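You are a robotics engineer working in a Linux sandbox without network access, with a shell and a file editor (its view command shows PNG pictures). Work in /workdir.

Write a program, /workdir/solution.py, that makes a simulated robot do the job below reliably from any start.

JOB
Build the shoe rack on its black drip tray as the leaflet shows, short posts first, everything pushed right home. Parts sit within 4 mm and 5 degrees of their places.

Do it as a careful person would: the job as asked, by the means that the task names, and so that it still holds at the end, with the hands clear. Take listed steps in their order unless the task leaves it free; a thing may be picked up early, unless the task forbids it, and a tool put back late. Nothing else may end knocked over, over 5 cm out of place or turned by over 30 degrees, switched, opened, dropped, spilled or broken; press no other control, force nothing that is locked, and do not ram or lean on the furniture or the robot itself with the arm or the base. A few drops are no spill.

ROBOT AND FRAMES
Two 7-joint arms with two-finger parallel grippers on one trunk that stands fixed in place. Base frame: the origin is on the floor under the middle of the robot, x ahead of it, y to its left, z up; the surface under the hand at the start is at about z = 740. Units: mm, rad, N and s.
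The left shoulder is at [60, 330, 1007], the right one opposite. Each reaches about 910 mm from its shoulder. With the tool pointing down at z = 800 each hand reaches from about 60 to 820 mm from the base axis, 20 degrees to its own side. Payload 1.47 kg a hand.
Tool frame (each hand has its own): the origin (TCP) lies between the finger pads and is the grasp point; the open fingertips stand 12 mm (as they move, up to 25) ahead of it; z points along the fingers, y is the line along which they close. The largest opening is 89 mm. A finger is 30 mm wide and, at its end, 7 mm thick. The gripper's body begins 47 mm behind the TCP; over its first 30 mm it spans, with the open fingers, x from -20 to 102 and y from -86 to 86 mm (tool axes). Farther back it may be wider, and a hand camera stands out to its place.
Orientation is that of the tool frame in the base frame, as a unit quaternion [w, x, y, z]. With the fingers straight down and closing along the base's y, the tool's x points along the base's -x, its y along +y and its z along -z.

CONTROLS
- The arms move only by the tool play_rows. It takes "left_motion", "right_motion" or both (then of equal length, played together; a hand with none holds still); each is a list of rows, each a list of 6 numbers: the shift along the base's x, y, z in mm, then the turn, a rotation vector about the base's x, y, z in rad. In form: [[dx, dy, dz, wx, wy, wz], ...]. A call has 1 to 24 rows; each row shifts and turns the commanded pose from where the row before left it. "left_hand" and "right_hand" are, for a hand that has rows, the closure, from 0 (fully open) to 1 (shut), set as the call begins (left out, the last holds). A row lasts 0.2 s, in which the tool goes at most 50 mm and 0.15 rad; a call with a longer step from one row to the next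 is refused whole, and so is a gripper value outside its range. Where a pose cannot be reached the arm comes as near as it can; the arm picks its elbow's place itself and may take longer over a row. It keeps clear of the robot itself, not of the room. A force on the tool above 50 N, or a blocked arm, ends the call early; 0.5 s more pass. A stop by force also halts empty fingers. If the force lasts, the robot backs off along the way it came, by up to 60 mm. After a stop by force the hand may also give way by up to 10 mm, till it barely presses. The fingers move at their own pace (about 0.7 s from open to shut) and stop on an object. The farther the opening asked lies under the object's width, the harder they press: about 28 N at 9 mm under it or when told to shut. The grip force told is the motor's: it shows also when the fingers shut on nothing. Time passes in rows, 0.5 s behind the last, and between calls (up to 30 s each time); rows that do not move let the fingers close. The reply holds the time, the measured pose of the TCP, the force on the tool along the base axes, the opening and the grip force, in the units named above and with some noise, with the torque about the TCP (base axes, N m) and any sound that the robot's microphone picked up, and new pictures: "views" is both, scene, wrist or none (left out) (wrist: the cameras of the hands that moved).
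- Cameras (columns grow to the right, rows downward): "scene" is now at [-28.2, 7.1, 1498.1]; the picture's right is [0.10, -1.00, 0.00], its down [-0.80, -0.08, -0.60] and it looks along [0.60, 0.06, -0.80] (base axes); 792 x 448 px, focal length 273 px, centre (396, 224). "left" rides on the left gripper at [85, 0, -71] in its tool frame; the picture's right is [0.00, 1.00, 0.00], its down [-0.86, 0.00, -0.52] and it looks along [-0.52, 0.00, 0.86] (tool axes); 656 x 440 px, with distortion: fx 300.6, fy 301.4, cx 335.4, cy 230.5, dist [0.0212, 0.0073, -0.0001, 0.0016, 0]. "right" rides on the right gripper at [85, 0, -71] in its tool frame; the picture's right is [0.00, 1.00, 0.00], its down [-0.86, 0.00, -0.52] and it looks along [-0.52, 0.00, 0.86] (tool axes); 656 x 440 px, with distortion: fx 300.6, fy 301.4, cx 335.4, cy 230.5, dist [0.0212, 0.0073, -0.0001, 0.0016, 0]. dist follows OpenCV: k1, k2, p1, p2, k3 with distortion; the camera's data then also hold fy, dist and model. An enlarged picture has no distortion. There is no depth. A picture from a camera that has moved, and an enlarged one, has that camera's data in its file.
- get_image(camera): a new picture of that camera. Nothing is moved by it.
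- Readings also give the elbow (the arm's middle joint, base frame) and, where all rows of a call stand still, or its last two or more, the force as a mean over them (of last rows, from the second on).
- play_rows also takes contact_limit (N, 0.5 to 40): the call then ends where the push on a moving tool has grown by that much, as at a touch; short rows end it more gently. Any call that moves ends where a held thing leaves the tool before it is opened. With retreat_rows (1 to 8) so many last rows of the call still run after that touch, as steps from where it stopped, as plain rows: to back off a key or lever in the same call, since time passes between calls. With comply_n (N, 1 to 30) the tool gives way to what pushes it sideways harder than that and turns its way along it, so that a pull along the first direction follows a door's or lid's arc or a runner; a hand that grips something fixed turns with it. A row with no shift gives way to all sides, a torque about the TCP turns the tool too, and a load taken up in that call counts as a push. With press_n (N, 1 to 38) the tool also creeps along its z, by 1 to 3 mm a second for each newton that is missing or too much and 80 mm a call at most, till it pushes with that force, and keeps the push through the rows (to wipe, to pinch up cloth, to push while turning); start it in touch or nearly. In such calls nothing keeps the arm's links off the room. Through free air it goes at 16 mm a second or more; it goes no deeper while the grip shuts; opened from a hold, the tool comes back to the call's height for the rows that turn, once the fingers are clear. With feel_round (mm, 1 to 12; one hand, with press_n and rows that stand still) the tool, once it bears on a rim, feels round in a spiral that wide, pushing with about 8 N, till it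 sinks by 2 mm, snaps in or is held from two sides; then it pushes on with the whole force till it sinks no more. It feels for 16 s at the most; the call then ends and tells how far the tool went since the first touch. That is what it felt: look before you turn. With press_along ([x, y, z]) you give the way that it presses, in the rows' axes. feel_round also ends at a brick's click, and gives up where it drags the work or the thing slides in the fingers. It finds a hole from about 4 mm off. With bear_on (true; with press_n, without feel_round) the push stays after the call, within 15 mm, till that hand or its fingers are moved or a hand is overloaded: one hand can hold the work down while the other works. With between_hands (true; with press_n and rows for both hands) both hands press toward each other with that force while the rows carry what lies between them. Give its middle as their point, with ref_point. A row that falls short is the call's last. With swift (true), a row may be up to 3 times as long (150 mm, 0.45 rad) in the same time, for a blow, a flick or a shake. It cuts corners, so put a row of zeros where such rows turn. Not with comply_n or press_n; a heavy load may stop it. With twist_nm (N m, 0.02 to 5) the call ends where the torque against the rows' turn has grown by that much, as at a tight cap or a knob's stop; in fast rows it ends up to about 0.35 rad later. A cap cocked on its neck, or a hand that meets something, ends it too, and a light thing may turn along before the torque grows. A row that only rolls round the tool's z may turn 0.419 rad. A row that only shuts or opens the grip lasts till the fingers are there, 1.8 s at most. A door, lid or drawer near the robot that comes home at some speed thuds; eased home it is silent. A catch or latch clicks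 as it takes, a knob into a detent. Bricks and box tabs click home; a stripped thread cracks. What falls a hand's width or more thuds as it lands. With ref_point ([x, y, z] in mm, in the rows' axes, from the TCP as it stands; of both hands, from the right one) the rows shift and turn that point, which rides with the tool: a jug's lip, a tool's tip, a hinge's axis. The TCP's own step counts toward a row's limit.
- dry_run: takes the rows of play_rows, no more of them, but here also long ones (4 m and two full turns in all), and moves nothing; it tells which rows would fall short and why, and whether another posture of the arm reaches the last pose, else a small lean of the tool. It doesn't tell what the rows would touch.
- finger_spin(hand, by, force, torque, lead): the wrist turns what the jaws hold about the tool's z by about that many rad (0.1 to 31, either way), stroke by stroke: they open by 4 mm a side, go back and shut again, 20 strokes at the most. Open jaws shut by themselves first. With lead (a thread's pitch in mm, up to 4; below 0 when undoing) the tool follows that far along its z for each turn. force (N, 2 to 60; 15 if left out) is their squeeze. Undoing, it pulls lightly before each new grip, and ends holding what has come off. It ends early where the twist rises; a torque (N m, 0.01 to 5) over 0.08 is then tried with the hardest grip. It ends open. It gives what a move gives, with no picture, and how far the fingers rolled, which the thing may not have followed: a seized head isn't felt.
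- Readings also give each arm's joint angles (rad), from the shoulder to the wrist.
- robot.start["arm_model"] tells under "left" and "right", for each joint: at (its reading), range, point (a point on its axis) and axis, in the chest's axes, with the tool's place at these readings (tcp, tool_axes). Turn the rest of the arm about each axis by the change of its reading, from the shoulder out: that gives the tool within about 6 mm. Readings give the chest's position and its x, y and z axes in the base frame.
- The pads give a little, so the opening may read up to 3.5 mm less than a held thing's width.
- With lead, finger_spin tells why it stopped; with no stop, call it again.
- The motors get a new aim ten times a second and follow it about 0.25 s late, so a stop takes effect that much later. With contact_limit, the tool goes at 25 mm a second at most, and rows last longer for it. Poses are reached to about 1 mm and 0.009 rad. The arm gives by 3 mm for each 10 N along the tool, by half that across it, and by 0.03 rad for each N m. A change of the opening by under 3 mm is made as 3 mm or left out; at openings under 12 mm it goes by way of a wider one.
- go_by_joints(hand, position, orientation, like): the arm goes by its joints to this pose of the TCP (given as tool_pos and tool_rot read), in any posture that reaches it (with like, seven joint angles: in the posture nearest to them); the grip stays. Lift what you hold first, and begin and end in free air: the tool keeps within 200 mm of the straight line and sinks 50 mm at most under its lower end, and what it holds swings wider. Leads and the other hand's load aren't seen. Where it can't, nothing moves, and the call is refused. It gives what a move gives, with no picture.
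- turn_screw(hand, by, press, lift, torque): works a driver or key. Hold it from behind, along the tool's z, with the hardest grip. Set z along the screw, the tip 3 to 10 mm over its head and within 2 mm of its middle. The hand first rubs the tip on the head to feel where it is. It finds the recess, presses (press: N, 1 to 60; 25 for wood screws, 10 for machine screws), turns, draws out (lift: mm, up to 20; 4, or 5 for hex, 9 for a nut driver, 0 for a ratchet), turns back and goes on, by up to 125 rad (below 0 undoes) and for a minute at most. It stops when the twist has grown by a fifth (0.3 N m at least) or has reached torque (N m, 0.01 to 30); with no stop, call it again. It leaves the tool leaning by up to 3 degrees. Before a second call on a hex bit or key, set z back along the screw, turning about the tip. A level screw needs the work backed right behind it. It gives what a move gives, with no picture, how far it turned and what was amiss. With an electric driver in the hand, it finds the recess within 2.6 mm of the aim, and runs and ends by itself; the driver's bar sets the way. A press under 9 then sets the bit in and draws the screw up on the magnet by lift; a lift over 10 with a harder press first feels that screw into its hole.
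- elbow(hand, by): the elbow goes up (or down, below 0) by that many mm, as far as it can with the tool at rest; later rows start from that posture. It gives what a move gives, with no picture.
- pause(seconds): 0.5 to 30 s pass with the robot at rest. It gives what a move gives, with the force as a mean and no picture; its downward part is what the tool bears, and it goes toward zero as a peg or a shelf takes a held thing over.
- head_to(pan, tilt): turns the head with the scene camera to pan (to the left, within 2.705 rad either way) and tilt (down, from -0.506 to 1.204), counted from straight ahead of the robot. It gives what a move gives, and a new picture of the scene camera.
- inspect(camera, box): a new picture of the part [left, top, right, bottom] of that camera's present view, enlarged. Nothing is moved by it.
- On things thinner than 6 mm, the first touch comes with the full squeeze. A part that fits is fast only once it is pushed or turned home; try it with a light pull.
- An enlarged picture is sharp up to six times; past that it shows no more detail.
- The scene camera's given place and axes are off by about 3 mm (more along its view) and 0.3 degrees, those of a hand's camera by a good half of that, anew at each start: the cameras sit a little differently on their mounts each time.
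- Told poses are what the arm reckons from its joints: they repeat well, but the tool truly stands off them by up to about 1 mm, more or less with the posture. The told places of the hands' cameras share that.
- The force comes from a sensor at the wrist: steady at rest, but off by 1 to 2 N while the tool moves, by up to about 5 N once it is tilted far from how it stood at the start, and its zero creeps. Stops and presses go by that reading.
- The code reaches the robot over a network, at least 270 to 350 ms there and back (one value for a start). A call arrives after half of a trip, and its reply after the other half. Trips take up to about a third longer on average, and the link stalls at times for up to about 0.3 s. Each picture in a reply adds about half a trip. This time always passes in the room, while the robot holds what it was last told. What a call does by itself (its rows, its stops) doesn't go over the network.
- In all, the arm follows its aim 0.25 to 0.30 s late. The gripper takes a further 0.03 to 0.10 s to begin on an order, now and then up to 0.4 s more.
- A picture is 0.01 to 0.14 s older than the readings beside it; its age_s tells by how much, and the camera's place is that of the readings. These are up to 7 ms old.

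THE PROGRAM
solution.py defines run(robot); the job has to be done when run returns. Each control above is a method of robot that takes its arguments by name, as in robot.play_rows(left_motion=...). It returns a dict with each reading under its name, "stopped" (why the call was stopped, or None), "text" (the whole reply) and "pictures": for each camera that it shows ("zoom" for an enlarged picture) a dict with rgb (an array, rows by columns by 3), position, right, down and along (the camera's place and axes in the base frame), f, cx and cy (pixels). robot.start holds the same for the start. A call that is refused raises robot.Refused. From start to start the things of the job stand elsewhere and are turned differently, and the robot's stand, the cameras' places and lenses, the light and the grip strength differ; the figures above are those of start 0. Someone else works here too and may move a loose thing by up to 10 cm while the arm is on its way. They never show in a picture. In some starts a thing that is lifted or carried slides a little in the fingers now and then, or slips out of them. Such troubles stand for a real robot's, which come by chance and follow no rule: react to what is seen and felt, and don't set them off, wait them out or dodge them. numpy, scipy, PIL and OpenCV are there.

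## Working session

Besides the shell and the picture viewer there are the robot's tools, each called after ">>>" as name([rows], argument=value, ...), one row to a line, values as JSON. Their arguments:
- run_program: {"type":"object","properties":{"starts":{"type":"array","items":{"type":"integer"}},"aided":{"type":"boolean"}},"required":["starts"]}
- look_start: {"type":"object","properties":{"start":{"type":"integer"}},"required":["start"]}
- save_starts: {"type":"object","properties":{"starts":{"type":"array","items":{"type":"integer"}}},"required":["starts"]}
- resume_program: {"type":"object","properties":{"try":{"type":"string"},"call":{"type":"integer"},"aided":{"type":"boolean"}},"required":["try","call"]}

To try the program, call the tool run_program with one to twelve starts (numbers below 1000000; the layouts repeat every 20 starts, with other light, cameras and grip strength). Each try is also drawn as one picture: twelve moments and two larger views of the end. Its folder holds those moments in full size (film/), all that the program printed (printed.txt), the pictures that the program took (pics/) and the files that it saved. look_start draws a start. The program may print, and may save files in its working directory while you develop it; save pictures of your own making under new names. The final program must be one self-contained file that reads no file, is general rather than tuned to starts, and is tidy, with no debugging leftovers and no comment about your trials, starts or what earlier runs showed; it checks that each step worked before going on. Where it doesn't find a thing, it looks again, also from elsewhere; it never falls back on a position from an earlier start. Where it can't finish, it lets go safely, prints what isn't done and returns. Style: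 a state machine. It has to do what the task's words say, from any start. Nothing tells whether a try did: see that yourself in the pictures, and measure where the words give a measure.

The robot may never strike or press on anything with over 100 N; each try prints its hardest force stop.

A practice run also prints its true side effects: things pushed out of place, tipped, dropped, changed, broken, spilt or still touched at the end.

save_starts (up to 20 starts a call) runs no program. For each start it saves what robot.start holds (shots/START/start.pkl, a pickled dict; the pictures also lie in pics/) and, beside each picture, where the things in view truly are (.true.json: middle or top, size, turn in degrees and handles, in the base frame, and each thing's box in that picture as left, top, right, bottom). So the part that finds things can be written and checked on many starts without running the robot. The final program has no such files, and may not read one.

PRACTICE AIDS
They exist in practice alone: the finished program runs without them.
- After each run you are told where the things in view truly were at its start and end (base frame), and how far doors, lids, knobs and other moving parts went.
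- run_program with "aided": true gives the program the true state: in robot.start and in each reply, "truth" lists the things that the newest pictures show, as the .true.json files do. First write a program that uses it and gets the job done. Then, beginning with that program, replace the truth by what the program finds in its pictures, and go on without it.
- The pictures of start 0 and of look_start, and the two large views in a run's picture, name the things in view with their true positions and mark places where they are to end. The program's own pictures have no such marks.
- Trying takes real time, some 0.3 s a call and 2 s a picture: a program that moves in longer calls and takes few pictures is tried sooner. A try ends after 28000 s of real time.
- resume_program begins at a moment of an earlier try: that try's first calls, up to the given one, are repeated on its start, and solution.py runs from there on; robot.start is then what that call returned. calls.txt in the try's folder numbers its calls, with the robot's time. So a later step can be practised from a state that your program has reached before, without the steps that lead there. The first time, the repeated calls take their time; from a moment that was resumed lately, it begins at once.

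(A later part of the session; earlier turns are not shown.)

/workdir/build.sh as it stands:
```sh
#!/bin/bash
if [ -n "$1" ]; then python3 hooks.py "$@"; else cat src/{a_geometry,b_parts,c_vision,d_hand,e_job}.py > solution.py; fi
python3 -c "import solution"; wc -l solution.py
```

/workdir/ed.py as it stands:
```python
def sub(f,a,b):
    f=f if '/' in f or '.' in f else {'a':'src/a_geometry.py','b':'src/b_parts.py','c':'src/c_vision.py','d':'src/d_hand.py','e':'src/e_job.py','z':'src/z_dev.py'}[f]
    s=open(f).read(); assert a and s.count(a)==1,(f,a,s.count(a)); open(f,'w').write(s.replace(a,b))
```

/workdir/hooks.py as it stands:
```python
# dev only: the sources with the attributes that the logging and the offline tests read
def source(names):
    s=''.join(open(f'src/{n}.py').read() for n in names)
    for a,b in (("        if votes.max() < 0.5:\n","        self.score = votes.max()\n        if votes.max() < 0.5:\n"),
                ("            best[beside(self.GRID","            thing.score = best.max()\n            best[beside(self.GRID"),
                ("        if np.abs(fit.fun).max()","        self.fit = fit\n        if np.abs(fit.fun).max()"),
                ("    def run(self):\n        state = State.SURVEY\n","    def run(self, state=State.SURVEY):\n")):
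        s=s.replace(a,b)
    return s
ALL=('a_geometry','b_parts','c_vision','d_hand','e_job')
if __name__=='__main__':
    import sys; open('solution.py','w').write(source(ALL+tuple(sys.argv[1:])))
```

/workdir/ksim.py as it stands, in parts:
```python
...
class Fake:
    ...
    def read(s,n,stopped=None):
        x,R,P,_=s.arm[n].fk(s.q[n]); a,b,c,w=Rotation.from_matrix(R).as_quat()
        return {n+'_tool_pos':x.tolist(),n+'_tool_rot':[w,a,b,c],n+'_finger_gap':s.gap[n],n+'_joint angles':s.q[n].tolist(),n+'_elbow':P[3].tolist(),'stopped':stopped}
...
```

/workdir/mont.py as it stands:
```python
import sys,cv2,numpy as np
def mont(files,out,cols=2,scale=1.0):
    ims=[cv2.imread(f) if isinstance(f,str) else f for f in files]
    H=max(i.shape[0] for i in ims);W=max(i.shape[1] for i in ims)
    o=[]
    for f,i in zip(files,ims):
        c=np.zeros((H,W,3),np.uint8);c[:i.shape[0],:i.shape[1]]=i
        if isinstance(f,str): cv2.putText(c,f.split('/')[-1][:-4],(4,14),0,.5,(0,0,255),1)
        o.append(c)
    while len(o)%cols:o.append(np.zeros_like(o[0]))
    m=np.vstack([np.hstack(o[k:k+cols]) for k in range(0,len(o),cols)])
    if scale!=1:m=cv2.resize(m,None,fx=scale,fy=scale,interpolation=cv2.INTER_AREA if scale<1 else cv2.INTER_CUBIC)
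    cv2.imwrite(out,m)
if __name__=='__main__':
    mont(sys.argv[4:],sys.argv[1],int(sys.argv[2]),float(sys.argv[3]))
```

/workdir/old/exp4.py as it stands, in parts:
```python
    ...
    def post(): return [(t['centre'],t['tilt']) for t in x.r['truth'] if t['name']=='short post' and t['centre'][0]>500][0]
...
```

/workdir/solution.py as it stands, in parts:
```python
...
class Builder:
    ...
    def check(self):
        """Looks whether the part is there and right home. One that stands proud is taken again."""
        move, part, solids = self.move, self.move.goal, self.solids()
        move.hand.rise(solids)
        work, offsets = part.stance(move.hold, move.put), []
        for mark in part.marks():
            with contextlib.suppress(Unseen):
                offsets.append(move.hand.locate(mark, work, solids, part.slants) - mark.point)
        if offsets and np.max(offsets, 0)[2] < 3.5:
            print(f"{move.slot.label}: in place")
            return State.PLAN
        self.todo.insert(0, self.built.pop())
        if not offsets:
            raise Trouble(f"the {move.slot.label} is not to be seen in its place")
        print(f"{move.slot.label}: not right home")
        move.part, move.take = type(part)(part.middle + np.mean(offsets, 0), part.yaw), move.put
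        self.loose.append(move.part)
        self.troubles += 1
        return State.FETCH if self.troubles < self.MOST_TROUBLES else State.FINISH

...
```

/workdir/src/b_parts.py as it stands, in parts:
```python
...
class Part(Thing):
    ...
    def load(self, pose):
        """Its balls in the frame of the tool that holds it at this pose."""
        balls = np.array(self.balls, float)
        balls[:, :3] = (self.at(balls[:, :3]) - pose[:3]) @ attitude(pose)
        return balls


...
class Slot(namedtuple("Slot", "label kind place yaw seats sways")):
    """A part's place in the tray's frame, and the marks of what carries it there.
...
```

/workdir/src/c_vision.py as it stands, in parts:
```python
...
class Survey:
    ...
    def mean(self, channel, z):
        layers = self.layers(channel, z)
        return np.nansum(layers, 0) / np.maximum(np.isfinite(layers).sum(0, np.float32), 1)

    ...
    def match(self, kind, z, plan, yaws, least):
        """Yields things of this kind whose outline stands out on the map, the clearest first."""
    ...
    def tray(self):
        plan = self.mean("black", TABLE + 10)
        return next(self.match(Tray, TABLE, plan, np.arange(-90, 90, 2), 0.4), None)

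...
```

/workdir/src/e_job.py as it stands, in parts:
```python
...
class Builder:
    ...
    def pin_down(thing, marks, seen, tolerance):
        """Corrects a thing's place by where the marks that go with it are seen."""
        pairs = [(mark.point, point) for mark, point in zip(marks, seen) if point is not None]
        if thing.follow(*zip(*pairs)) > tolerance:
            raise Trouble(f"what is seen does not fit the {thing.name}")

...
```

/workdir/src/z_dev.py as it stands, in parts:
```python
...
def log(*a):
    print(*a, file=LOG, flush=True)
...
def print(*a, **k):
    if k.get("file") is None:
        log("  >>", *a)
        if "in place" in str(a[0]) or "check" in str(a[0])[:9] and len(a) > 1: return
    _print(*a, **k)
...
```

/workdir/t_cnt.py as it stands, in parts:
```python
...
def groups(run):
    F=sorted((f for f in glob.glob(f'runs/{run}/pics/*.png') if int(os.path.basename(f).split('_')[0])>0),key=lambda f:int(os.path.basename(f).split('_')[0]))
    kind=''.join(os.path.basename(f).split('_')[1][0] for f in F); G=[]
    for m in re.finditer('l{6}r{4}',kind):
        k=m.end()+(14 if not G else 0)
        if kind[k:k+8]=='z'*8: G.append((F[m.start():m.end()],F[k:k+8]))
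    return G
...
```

```bash
cd /workdir; for s in 2007 2018 2019; do echo == $s; grep -E "^  tray|in place|>>    check" runs/043_start$s/log.txt | sed 's/ *>> *//; s/, 740.0//; s/ goal.*//; s/: in place//' | awk '/^  tray/{t=$0} /^check/{c=c" "$0} !/^  tray/&&!/^check/{ if ($0 ~ /tube/) print $0, t, c; else print $0, t; c=""}' | sed 's/check //g; s/  */ /g' | awk 'NR==1||NR==4||NR==6||NR==9||NR>=13'; tail -22 runs/043_start$s/log.txt | grep sight | cut -c1-75 | tail -4; done
```

```text
== 2007
far right short post tray [656.7, 168.1] -6.0
near left short post tray [657.1, 165.5] -6.0
lower left rail tray [656.9, 164.7] -6.0
lower near tube tray [656.2, 167.8] -5.85 [-0.3 0.9 0. ] [0.6 0. 0. ]
near left long post tray [657.6, 164.6] -5.85
upper right rail tray [657.6, 164.6] -5.85
upper left rail tray [657.6, 164.6] -5.85
upper far tube tray [657.6, 164.6] -5.85 [-1.4 2.1 0. ]
upper middle tube tray [657.6, 164.6] -5.85 [-1.6 2.3 0. ]
upper near tube tray [657.6, 164.6] -5.85 [-1. -0.2 0. ] [-0.5 -0.6 -0. ]
    #968 sight [543.1, 13.7, 992.0] off [-0.7, -1.7] slant [0.01, 0.0] h 13
    #972 sight [738.3, -2.1, 992.0] off [-0.5, 2.5] slant [0.02, -0.04] h 1
    #976 sight [771.7, 311.2, 992.0] off [0.3, -2.5] slant [-0.02, 0.03] h 
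    #978 sight [576.5, 332.5, 992.0] off [0.1, -1.2] slant [0.0, -0.01] h 1
== 2018
far right short post tray [613.4, 160.4] -8.0
near left short post tray [607.0, 157.0] -8.0
lower left rail tray [608.5, 157.0] -7.41
lower near tube tray [611.0, 159.0] -7.34 [ 0.9 -0.3 -0. ] [-0. -0.9 -0. ]
near left long post tray [609.1, 156.4] -7.34
upper right rail tray [609.1, 156.4] -7.34
upper left rail tray [609.1, 156.4] -7.34
upper far tube tray [609.1, 156.4] -7.34 [1.7 0.7 0. ]
upper middle tube tray [609.1, 156.4] -7.34 [0.8 1. 0. ] [1.1 0.1 0. ]
upper near tube tray [609.1, 156.4] -7.34 [ 0.5 -0.7 -0. ] [ 0.6 -1.7 -0. ]
    #656 sight [491.0, 8.1, 992.0] off [-0.5, -2.2] slant [0.02, 0.01] h 13
    #660 sight [687.4, -13.3, 992.0] off [1.5, 1.5] slant [-0.03, -0.0] h 1
    #664 sight [726.6, 300.6, 992.0] off [-0.1, -2.0] slant [0.02, 0.0] h 1
    #666 sight [532.5, 326.3, 992.0] off [0.1, -1.4] slant [0.01, -0.0] h 1
== 2019
far right short post tray [556.1, 10.8] 12.0
near left short post tray [552.2, 9.6] 12.0
lower left rail tray [554.3, 11.8] 12.96
lower near tube tray [554.1, 9.1] 12.67 [0.8 0.1 0. ] [ 0.1 -0.2 0. ]
near left long post tray [553.3, 10.8] 12.67
upper right rail tray [553.3, 10.8] 12.67
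upper left rail tray [553.3, 10.8] 12.67
upper far tube tray [553.3, 10.8] 12.67 [ 0.8 -2.2 0. ] [ 1.3 -3.1 0. ]
upper middle tube tray [553.3, 10.8] 12.67 [ 0.3 -0.1 0. ] [ 0.2 -1.3 0. ]
upper near tube tray [553.3, 10.8] 12.67 [-0.1 1. 0. ] [-0.4 -0.1 0. ]
    #679 sight [492.8, -166.5, 992.0] off [-0.0, 0.3] slant [0.02, 0.0] h 1
    #681 sight [684.0, -123.0, 992.0] off [-0.0, 0.8] slant [0.02, 0.0] h 1
    #685 sight [613.8, 188.7, 992.0] off [-0.1, 0.3] slant [-0.0, 0.02] h 1
    #687 sight [422.1, 147.7, 992.0] off [-0.5, 2.2] slant [-0.0, 0.01] h 1
```

```bash
cd /workdir; cat > tmp/trays.py <<'EOF'
import glob,sys,re,pickle,numpy as np
E=[]
for d in sys.argv[1:]:
    try: T=pickle.load(open(d+'/trace.pkl','rb'))
    except Exception: continue
    tr=[x['centre'][:2] for t in T for x in t['truth'] or [] if 'tray' in x['name']]
    est={};cur=None
    for l in open(d+'/log.txt'):
        m=re.match(r'  tray \[([-\d.]+), ([-\d.]+)',l)
        if m: cur=np.array(m.groups(),float)
        m=re.search(r'>> (.*): in place',l)
        if m: est[m[1]]=cur
    if 'upper near tube' not in est or 'lower near tube' not in est: continue
    true=np.mean(tr[-40:],0)
    four=np.mean([v for k,v in est.items() if 'long post' in k],0)
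    E.append([est['lower near tube']-true,four-true,est['near left long post']-true,true-np.array(tr[0])])
E=np.array(E);print(len(E),'runs')
for n,e in zip(('after lower tubes','mean of 4 long posts','last long post','tray moved in all'),E.transpose(1,0,2)):
    r=np.hypot(*e.T);print(f'{n:22} mean {e.mean(0).round(2)} sd {e.std(0).round(2)} worst three {np.sort(r)[-3:].round(1)}')
EOF
python3 tmp/trays.py runs/02[027]_* runs/029_* runs/043_*
```

```text
41 runs
after lower tubes      mean [0.03 0.1 ] sd [0.76 0.69] worst three [1.7 1.8 2. ]
mean of 4 long posts   mean [0.17 0.02] sd [0.99 1.11] worst three [2.2 2.2 2.4]
last long post         mean [ 0.13 -0.39] sd [1.02 1.25] worst three [2.7 2.8 3.2]
tray moved in all      mean [ 0.51 -0.1 ] sd [1.04 0.91] worst three [3. 3. 3.]
```

```bash
cd /workdir && grep -n "sways" src/*.py fin.py ksim.py | cut -c1-140; cat > tmp/e78.py <<'EOF'
from ed import sub
sub('b', '''class Slot(namedtuple("Slot", "label kind place yaw seats sways")):
    """A part's place in the tray's frame, and the marks of what carries it there.

    The joints have play, so seats that stand on the long posts may sway off their places.
    """
''', '''class Slot(namedtuple("Slot", "label kind place yaw seats sway")):
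    """A part's place in the tray's frame, and the marks of what carries it there.

    The joints have play, so the seats of the upper tier may sway by so much on an unmoved tray.
    """
''')
sub('b', '''    for tier, post, foot, rim in (("lower", ShortPost, 4, 28), ("upper", LongPost, 78, 98)):
        top, sways = foot + 2 * post.half_height, post is LongPost
''', '''    for tier, post, foot, rim, foot_sway, sway in (("lower", ShortPost, 4, 28, 0, 0),
                                                   ("upper", LongPost, 78, 98, 5, np.inf)):
        top = foot + 2 * post.half_height
''')
sub('b', '0, [socket], False)', '0, [socket], foot_sway)')
sub('b', 'yaw, caps, sways)', 'yaw, caps, sway)')
sub('b', '90, sleeves, sways)', '90, sleeves, sway)')
sub('e', '''            if not (slot.sways and self.tray.measured):
                self.pin_down(self.tray, marks, seen, 7 if slot.sways else 4)
''', '''            drift = max(np.linalg.norm(point - mark.point)
                        for mark, point in zip(marks, seen) if point is not None)
            if drift > slot.sway or not self.tray.measured:
                self.pin_down(self.tray, marks, seen, 7 if slot.sway else 4)
''')
sub('e', 'slot.kind is Rail and slot.sways]', 'slot.kind is Rail and slot.sway]')
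EOF
python3 -c "exec(open('tmp/e78.py').read())" && ./build.sh z_dev && diff -r old/src_041 src | grep -c '^[<>]'; grep -n "sways" src/*.py | cut -c1-100
```

```text
src/b_parts.py:217:class Slot(namedtuple("Slot", "label kind place yaw seats sways")):
src/b_parts.py:245:        top, sways = foot + 2 * post.half_height, post is LongPost
src/b_parts.py:252:            yield Slot(f"{tier} {side} rail", Rail, (0, y, top + 2), yaw, caps, sways)
src/b_parts.py:255:            yield Slot(f"{tier} {row} tube", Tube, (x, 0, top + 6), 90, sleeves, sways)
src/e_job.py:340:            if not (slot.sways and self.tray.measured):
src/e_job.py:341:                self.pin_down(self.tray, marks, seen, 7 if slot.sways else 4)
src/e_job.py:422:        rails = [slot.part(self.tray) for slot in self.built if slot.kind is Rail and slot.sways]
1651 solution.py
23
```

>>> run_program(starts=[2007,2018,2011,2019], aided=true)

```text
start 2007: the program ran to its end; ended at 1267 s after 665 calls; force stops 0; side effects: none; picture: runs/044_start2007/film.png
truly, at the start (base frame, mm): rack drip tray middle [658.0, 167.0, 754.0], turned -96.0 degrees; short post middle [437.0, 159.0, 775.0], turned -98.0 degrees; short post middle [431.0, 115.0, 775.0], turned -98.0 degrees; short post middle [424.0, 71.0, 775.0], turned -98.0 degrees; short post middle [418.0, 27.0, 775.0], turned -98.0 degrees; side rail middle [625.0, 399.0, 762.0], turned -87.0 degrees; side rail middle [669.0, 462.0, 762.0], turned -89.0 degrees; shelf tube middle [658.0, -115.0, 760.0], turned -6.0 degrees; shelf tube middle [654.0, -158.0, 760.0], turned -6.0 degrees; shelf tube middle [650.0, -200.0, 760.0], turned -6.0 degrees; long post middle [463.0, 335.0, 815.0], turned -98.0 degrees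; long post middle [456.0, 291.0, 815.0], turned -98.0 degrees; long post middle [450.0, 247.0, 815.0], turned -98.0 degrees; long post middle [443.0, 203.0, 815.0], turned -98.0 degrees; side rail middle [684.0, 566.0, 762.0], turned -79.0 degrees; side rail middle [502.0, 706.0, 762.0], turned 86.0 degrees
truly, at the end (base frame, mm): rack drip tray middle [658.0, 167.0, 754.0], turned -96.0 degrees; short post middle [577.0, 336.0, 779.0], turned 166.0 degrees; short post middle [544.0, 18.0, 779.0], turned -119.0 degrees; side rail middle [674.0, 321.0, 816.0], turned -96.0 degrees; side rail middle [642.0, 12.0, 816.0], turned 84.0 degrees; shelf tube middle [658.0, 166.0, 820.0], turned 84.0 degrees; shelf tube middle [598.0, 173.0, 820.0], turned 84.0 degrees; shelf tube middle [598.0, 174.0, 974.0], turned 84.0 degrees; long post middle [739.0, -3.0, 893.0], turned -44.0 degrees; long post middle [772.0, 315.0, 893.0], turned -29.0 degrees; long post middle [544.0, 18.0, 893.0], turned -75.0 degrees; long post middle [578.0, 336.0, 893.0], turned -75.0 degrees; side rail middle [674.0, 320.0, 970.0], turned -97.0 degrees; side rail middle [642.0, 13.0, 970.0], turned 84.0 degrees; shelf tube middle [658.0, 166.0, 974.0], turned 84.0 degrees; shelf tube middle [717.0, 160.0, 974.0], turned 84.0 degrees
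The rack is built.
clock 1267.0 calls 665

start 2018: the program ran to its end; ended at 1297 s after 682 calls; force stops 0; side effects: none; picture: runs/044_start2018/film.png
truly, at the start (base frame, mm): rack drip tray middle [610.0, 160.0, 754.0], turned -97.0 degrees; short post middle [405.0, 161.0, 775.0], turned -95.0 degrees; short post middle [401.0, 116.0, 775.0], turned -95.0 degrees; short post middle [397.0, 72.0, 775.0], turned -95.0 degrees; short post middle [393.0, 28.0, 775.0], turned -95.0 degrees; side rail middle [584.0, 403.0, 762.0], turned -87.0 degrees; side rail middle [582.0, 459.0, 762.0], turned -90.0 degrees; shelf tube middle [649.0, -119.0, 760.0], turned -3.0 degrees; shelf tube middle [647.0, -162.0, 760.0], turned -3.0 degrees; shelf tube middle [645.0, -205.0, 760.0], turned -3.0 degrees; long post middle [420.0, 338.0, 815.0], turned -95.0 degrees; long post middle [416.0, 294.0, 815.0], turned -95.0 degrees; long post middle [413.0, 249.0, 815.0], turned -95.0 degrees; long post middle [409.0, 205.0, 815.0], turned -95.0 degrees; side rail middle [690.0, 554.0, 762.0], turned -98.0 degrees; side rail middle [601.0, 654.0, 762.0], turned 78.0 degrees
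truly, at the end (base frame, mm): rack drip tray middle [610.0, 159.0, 754.0], turned -97.0 degrees; short post middle [533.0, 331.0, 779.0], turned 167.0 degrees; short post middle [492.0, 13.0, 779.0], turned -91.0 degrees; side rail middle [630.0, 313.0, 816.0], turned -97.0 degrees; side rail middle [590.0, 5.0, 816.0], turned 83.0 degrees; shelf tube middle [551.0, 167.0, 820.0], turned 83.0 degrees; shelf tube middle [670.0, 152.0, 974.0], turned 83.0 degrees; shelf tube middle [550.0, 166.0, 974.0], turned 83.0 degrees; long post middle [687.0, -11.0, 893.0], turned -57.0 degrees; long post middle [728.0, 305.0, 893.0], turned -42.0 degrees; long post middle [492.0, 13.0, 893.0], turned -73.0 degrees; long post middle [534.0, 330.0, 893.0], turned -42.0 degrees; side rail middle [630.0, 313.0, 970.0], turned -97.0 degrees; side rail middle [590.0, 6.0, 970.0], turned 83.0 degrees; shelf tube middle [610.0, 159.0, 974.0], turned 82.0 degrees; shelf tube middle [610.0, 159.0, 820.0], turned 82.0 degrees
The rack is built.
clock 1296.4 calls 682

start 2011: the program ran to its end; ended at 1325 s after 668 calls; force stops 0; side effects: none; picture: runs/044_start2011/film.png
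truly, at the start (base frame, mm): rack drip tray middle [590.0, 40.0, 754.0], turned -88.0 degrees; short post middle [400.0, 95.0, 775.0], turned -85.0 degrees; short post middle [404.0, 50.0, 775.0], turned -85.0 degrees; short post middle [408.0, 6.0, 775.0], turned -85.0 degrees; short post middle [412.0, -38.0, 775.0], turned -85.0 degrees; side rail middle [600.0, 276.0, 762.0], turned -81.0 degrees; side rail middle [591.0, 346.0, 762.0], turned -90.0 degrees; shelf tube middle [580.0, -201.0, 760.0], turned -5.0 degrees; shelf tube middle [577.0, -243.0, 760.0], turned -5.0 degrees; shelf tube middle [573.0, -286.0, 760.0], turned -5.0 degrees; long post middle [384.0, 272.0, 815.0], turned -85.0 degrees; long post middle [388.0, 228.0, 815.0], turned -85.0 degrees; long post middle [392.0, 183.0, 815.0], turned -85.0 degrees; long post middle [396.0, 139.0, 815.0], turned -85.0 degrees; side rail middle [601.0, 449.0, 762.0], turned -82.0 degrees; side rail middle [676.0, 565.0, 762.0], turned -102.0 degrees
truly, at the end (base frame, mm): rack drip tray middle [591.0, 39.0, 754.0], turned -88.0 degrees; short post middle [487.0, 195.0, 779.0], turned 160.0 degrees; short post middle [499.0, -125.0, 779.0], turned -110.0 degrees; side rail middle [597.0, -117.0, 816.0], turned 92.0 degrees; side rail middle [597.0, -117.0, 970.0], turned 92.0 degrees; shelf tube middle [531.0, 35.0, 820.0], turned 92.0 degrees; shelf tube middle [651.0, 40.0, 974.0], turned 92.0 degrees; shelf tube middle [531.0, 35.0, 974.0], turned 92.0 degrees; long post middle [487.0, 193.0, 893.0], turned -38.0 degrees; long post middle [500.0, -126.0, 893.0], turned -68.0 degrees; long post middle [683.0, 201.0, 893.0], turned -37.0 degrees; long post middle [695.0, -118.0, 893.0],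 turned -128.0 degrees; side rail middle [585.0, 193.0, 816.0], turned -88.0 degrees; side rail middle [585.0, 192.0, 970.0], turned -88.0 degrees; shelf tube middle [591.0, 37.0, 974.0], turned 92.0 degrees; shelf tube middle [591.0, 38.0, 820.0], turned 92.0 degrees
The rack is built.
clock 1325.2 calls 668

start 2019: the program ran to its end; ended at 1331 s after 686 calls; force stops 0; side effects: none; picture: runs/044_start2019/film.png
truly, at the start (base frame, mm): rack drip tray middle [554.0, 10.0, 754.0], turned -77.0 degrees; short post middle [337.0, 58.0, 775.0], turned -90.0 degrees; short post middle [338.0, 13.0, 775.0], turned -90.0 degrees; short post middle [338.0, -31.0, 775.0], turned -90.0 degrees; short post middle [338.0, -76.0, 775.0], turned -90.0 degrees; side rail middle [594.0, 397.0, 762.0], turned -96.0 degrees; side rail middle [618.0, 488.0, 762.0], turned 103.0 degrees; shelf tube middle [421.0, -264.0, 760.0], turned 14.0 degrees; shelf tube middle [432.0, -306.0, 760.0], turned 14.0 degrees; shelf tube middle [442.0, -348.0, 760.0], turned 14.0 degrees; long post middle [337.0, 236.0, 815.0], turned -90.0 degrees; long post middle [337.0, 191.0, 815.0], turned -90.0 degrees; long post middle [337.0, 147.0, 815.0], turned -90.0 degrees; long post middle [337.0, 102.0, 815.0], turned -90.0 degrees; side rail middle [568.0, 257.0, 762.0], turned 88.0 degrees; side rail middle [352.0, 469.0, 762.0], turned -179.0 degrees
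truly, at the end (base frame, mm): rack drip tray middle [555.0, 10.0, 754.0], turned -77.0 degrees; short post middle [423.0, 144.0, 779.0], turned 146.0 degrees; short post middle [614.0, 188.0, 779.0], turned 176.0 degrees; short post middle [495.0, -168.0, 779.0], turned -106.0 degrees; side rail middle [520.0, 161.0, 816.0], turned -77.0 degrees; side rail middle [589.0, -141.0, 816.0], turned 103.0 degrees; shelf tube middle [496.0, -3.0, 820.0], turned 103.0 degrees; shelf tube middle [496.0, -2.0, 974.0], turned 103.0 degrees; shelf tube middle [554.0, 11.0, 974.0], turned 103.0 degrees; long post middle [423.0, 145.0, 893.0], turned -32.0 degrees; long post middle [495.0, -168.0, 893.0], turned -137.0 degrees; long post middle [686.0, -124.0, 893.0], turned -137.0 degrees; side rail middle [589.0, -141.0, 970.0], turned 103.0 degrees; side rail middle [520.0, 162.0, 970.0], turned -78.0 degrees; shelf tube middle [613.0, 23.0, 974.0], turned 103.0 degrees; shelf tube middle [555.0, 11.0, 820.0], turned 103.0 degrees
The rack is built.
clock 1330.2 calls 686
```

```bash
cd /workdir && cp -r src old/src_045 && ./build.sh && cp solution.py old/solution_045.py && awk 'length>100' solution.py | wc -l && grep -nE "truth|open\(|pickle|log\(" solution.py | grep -v np.log
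```

```text
1479 solution.py
0
```

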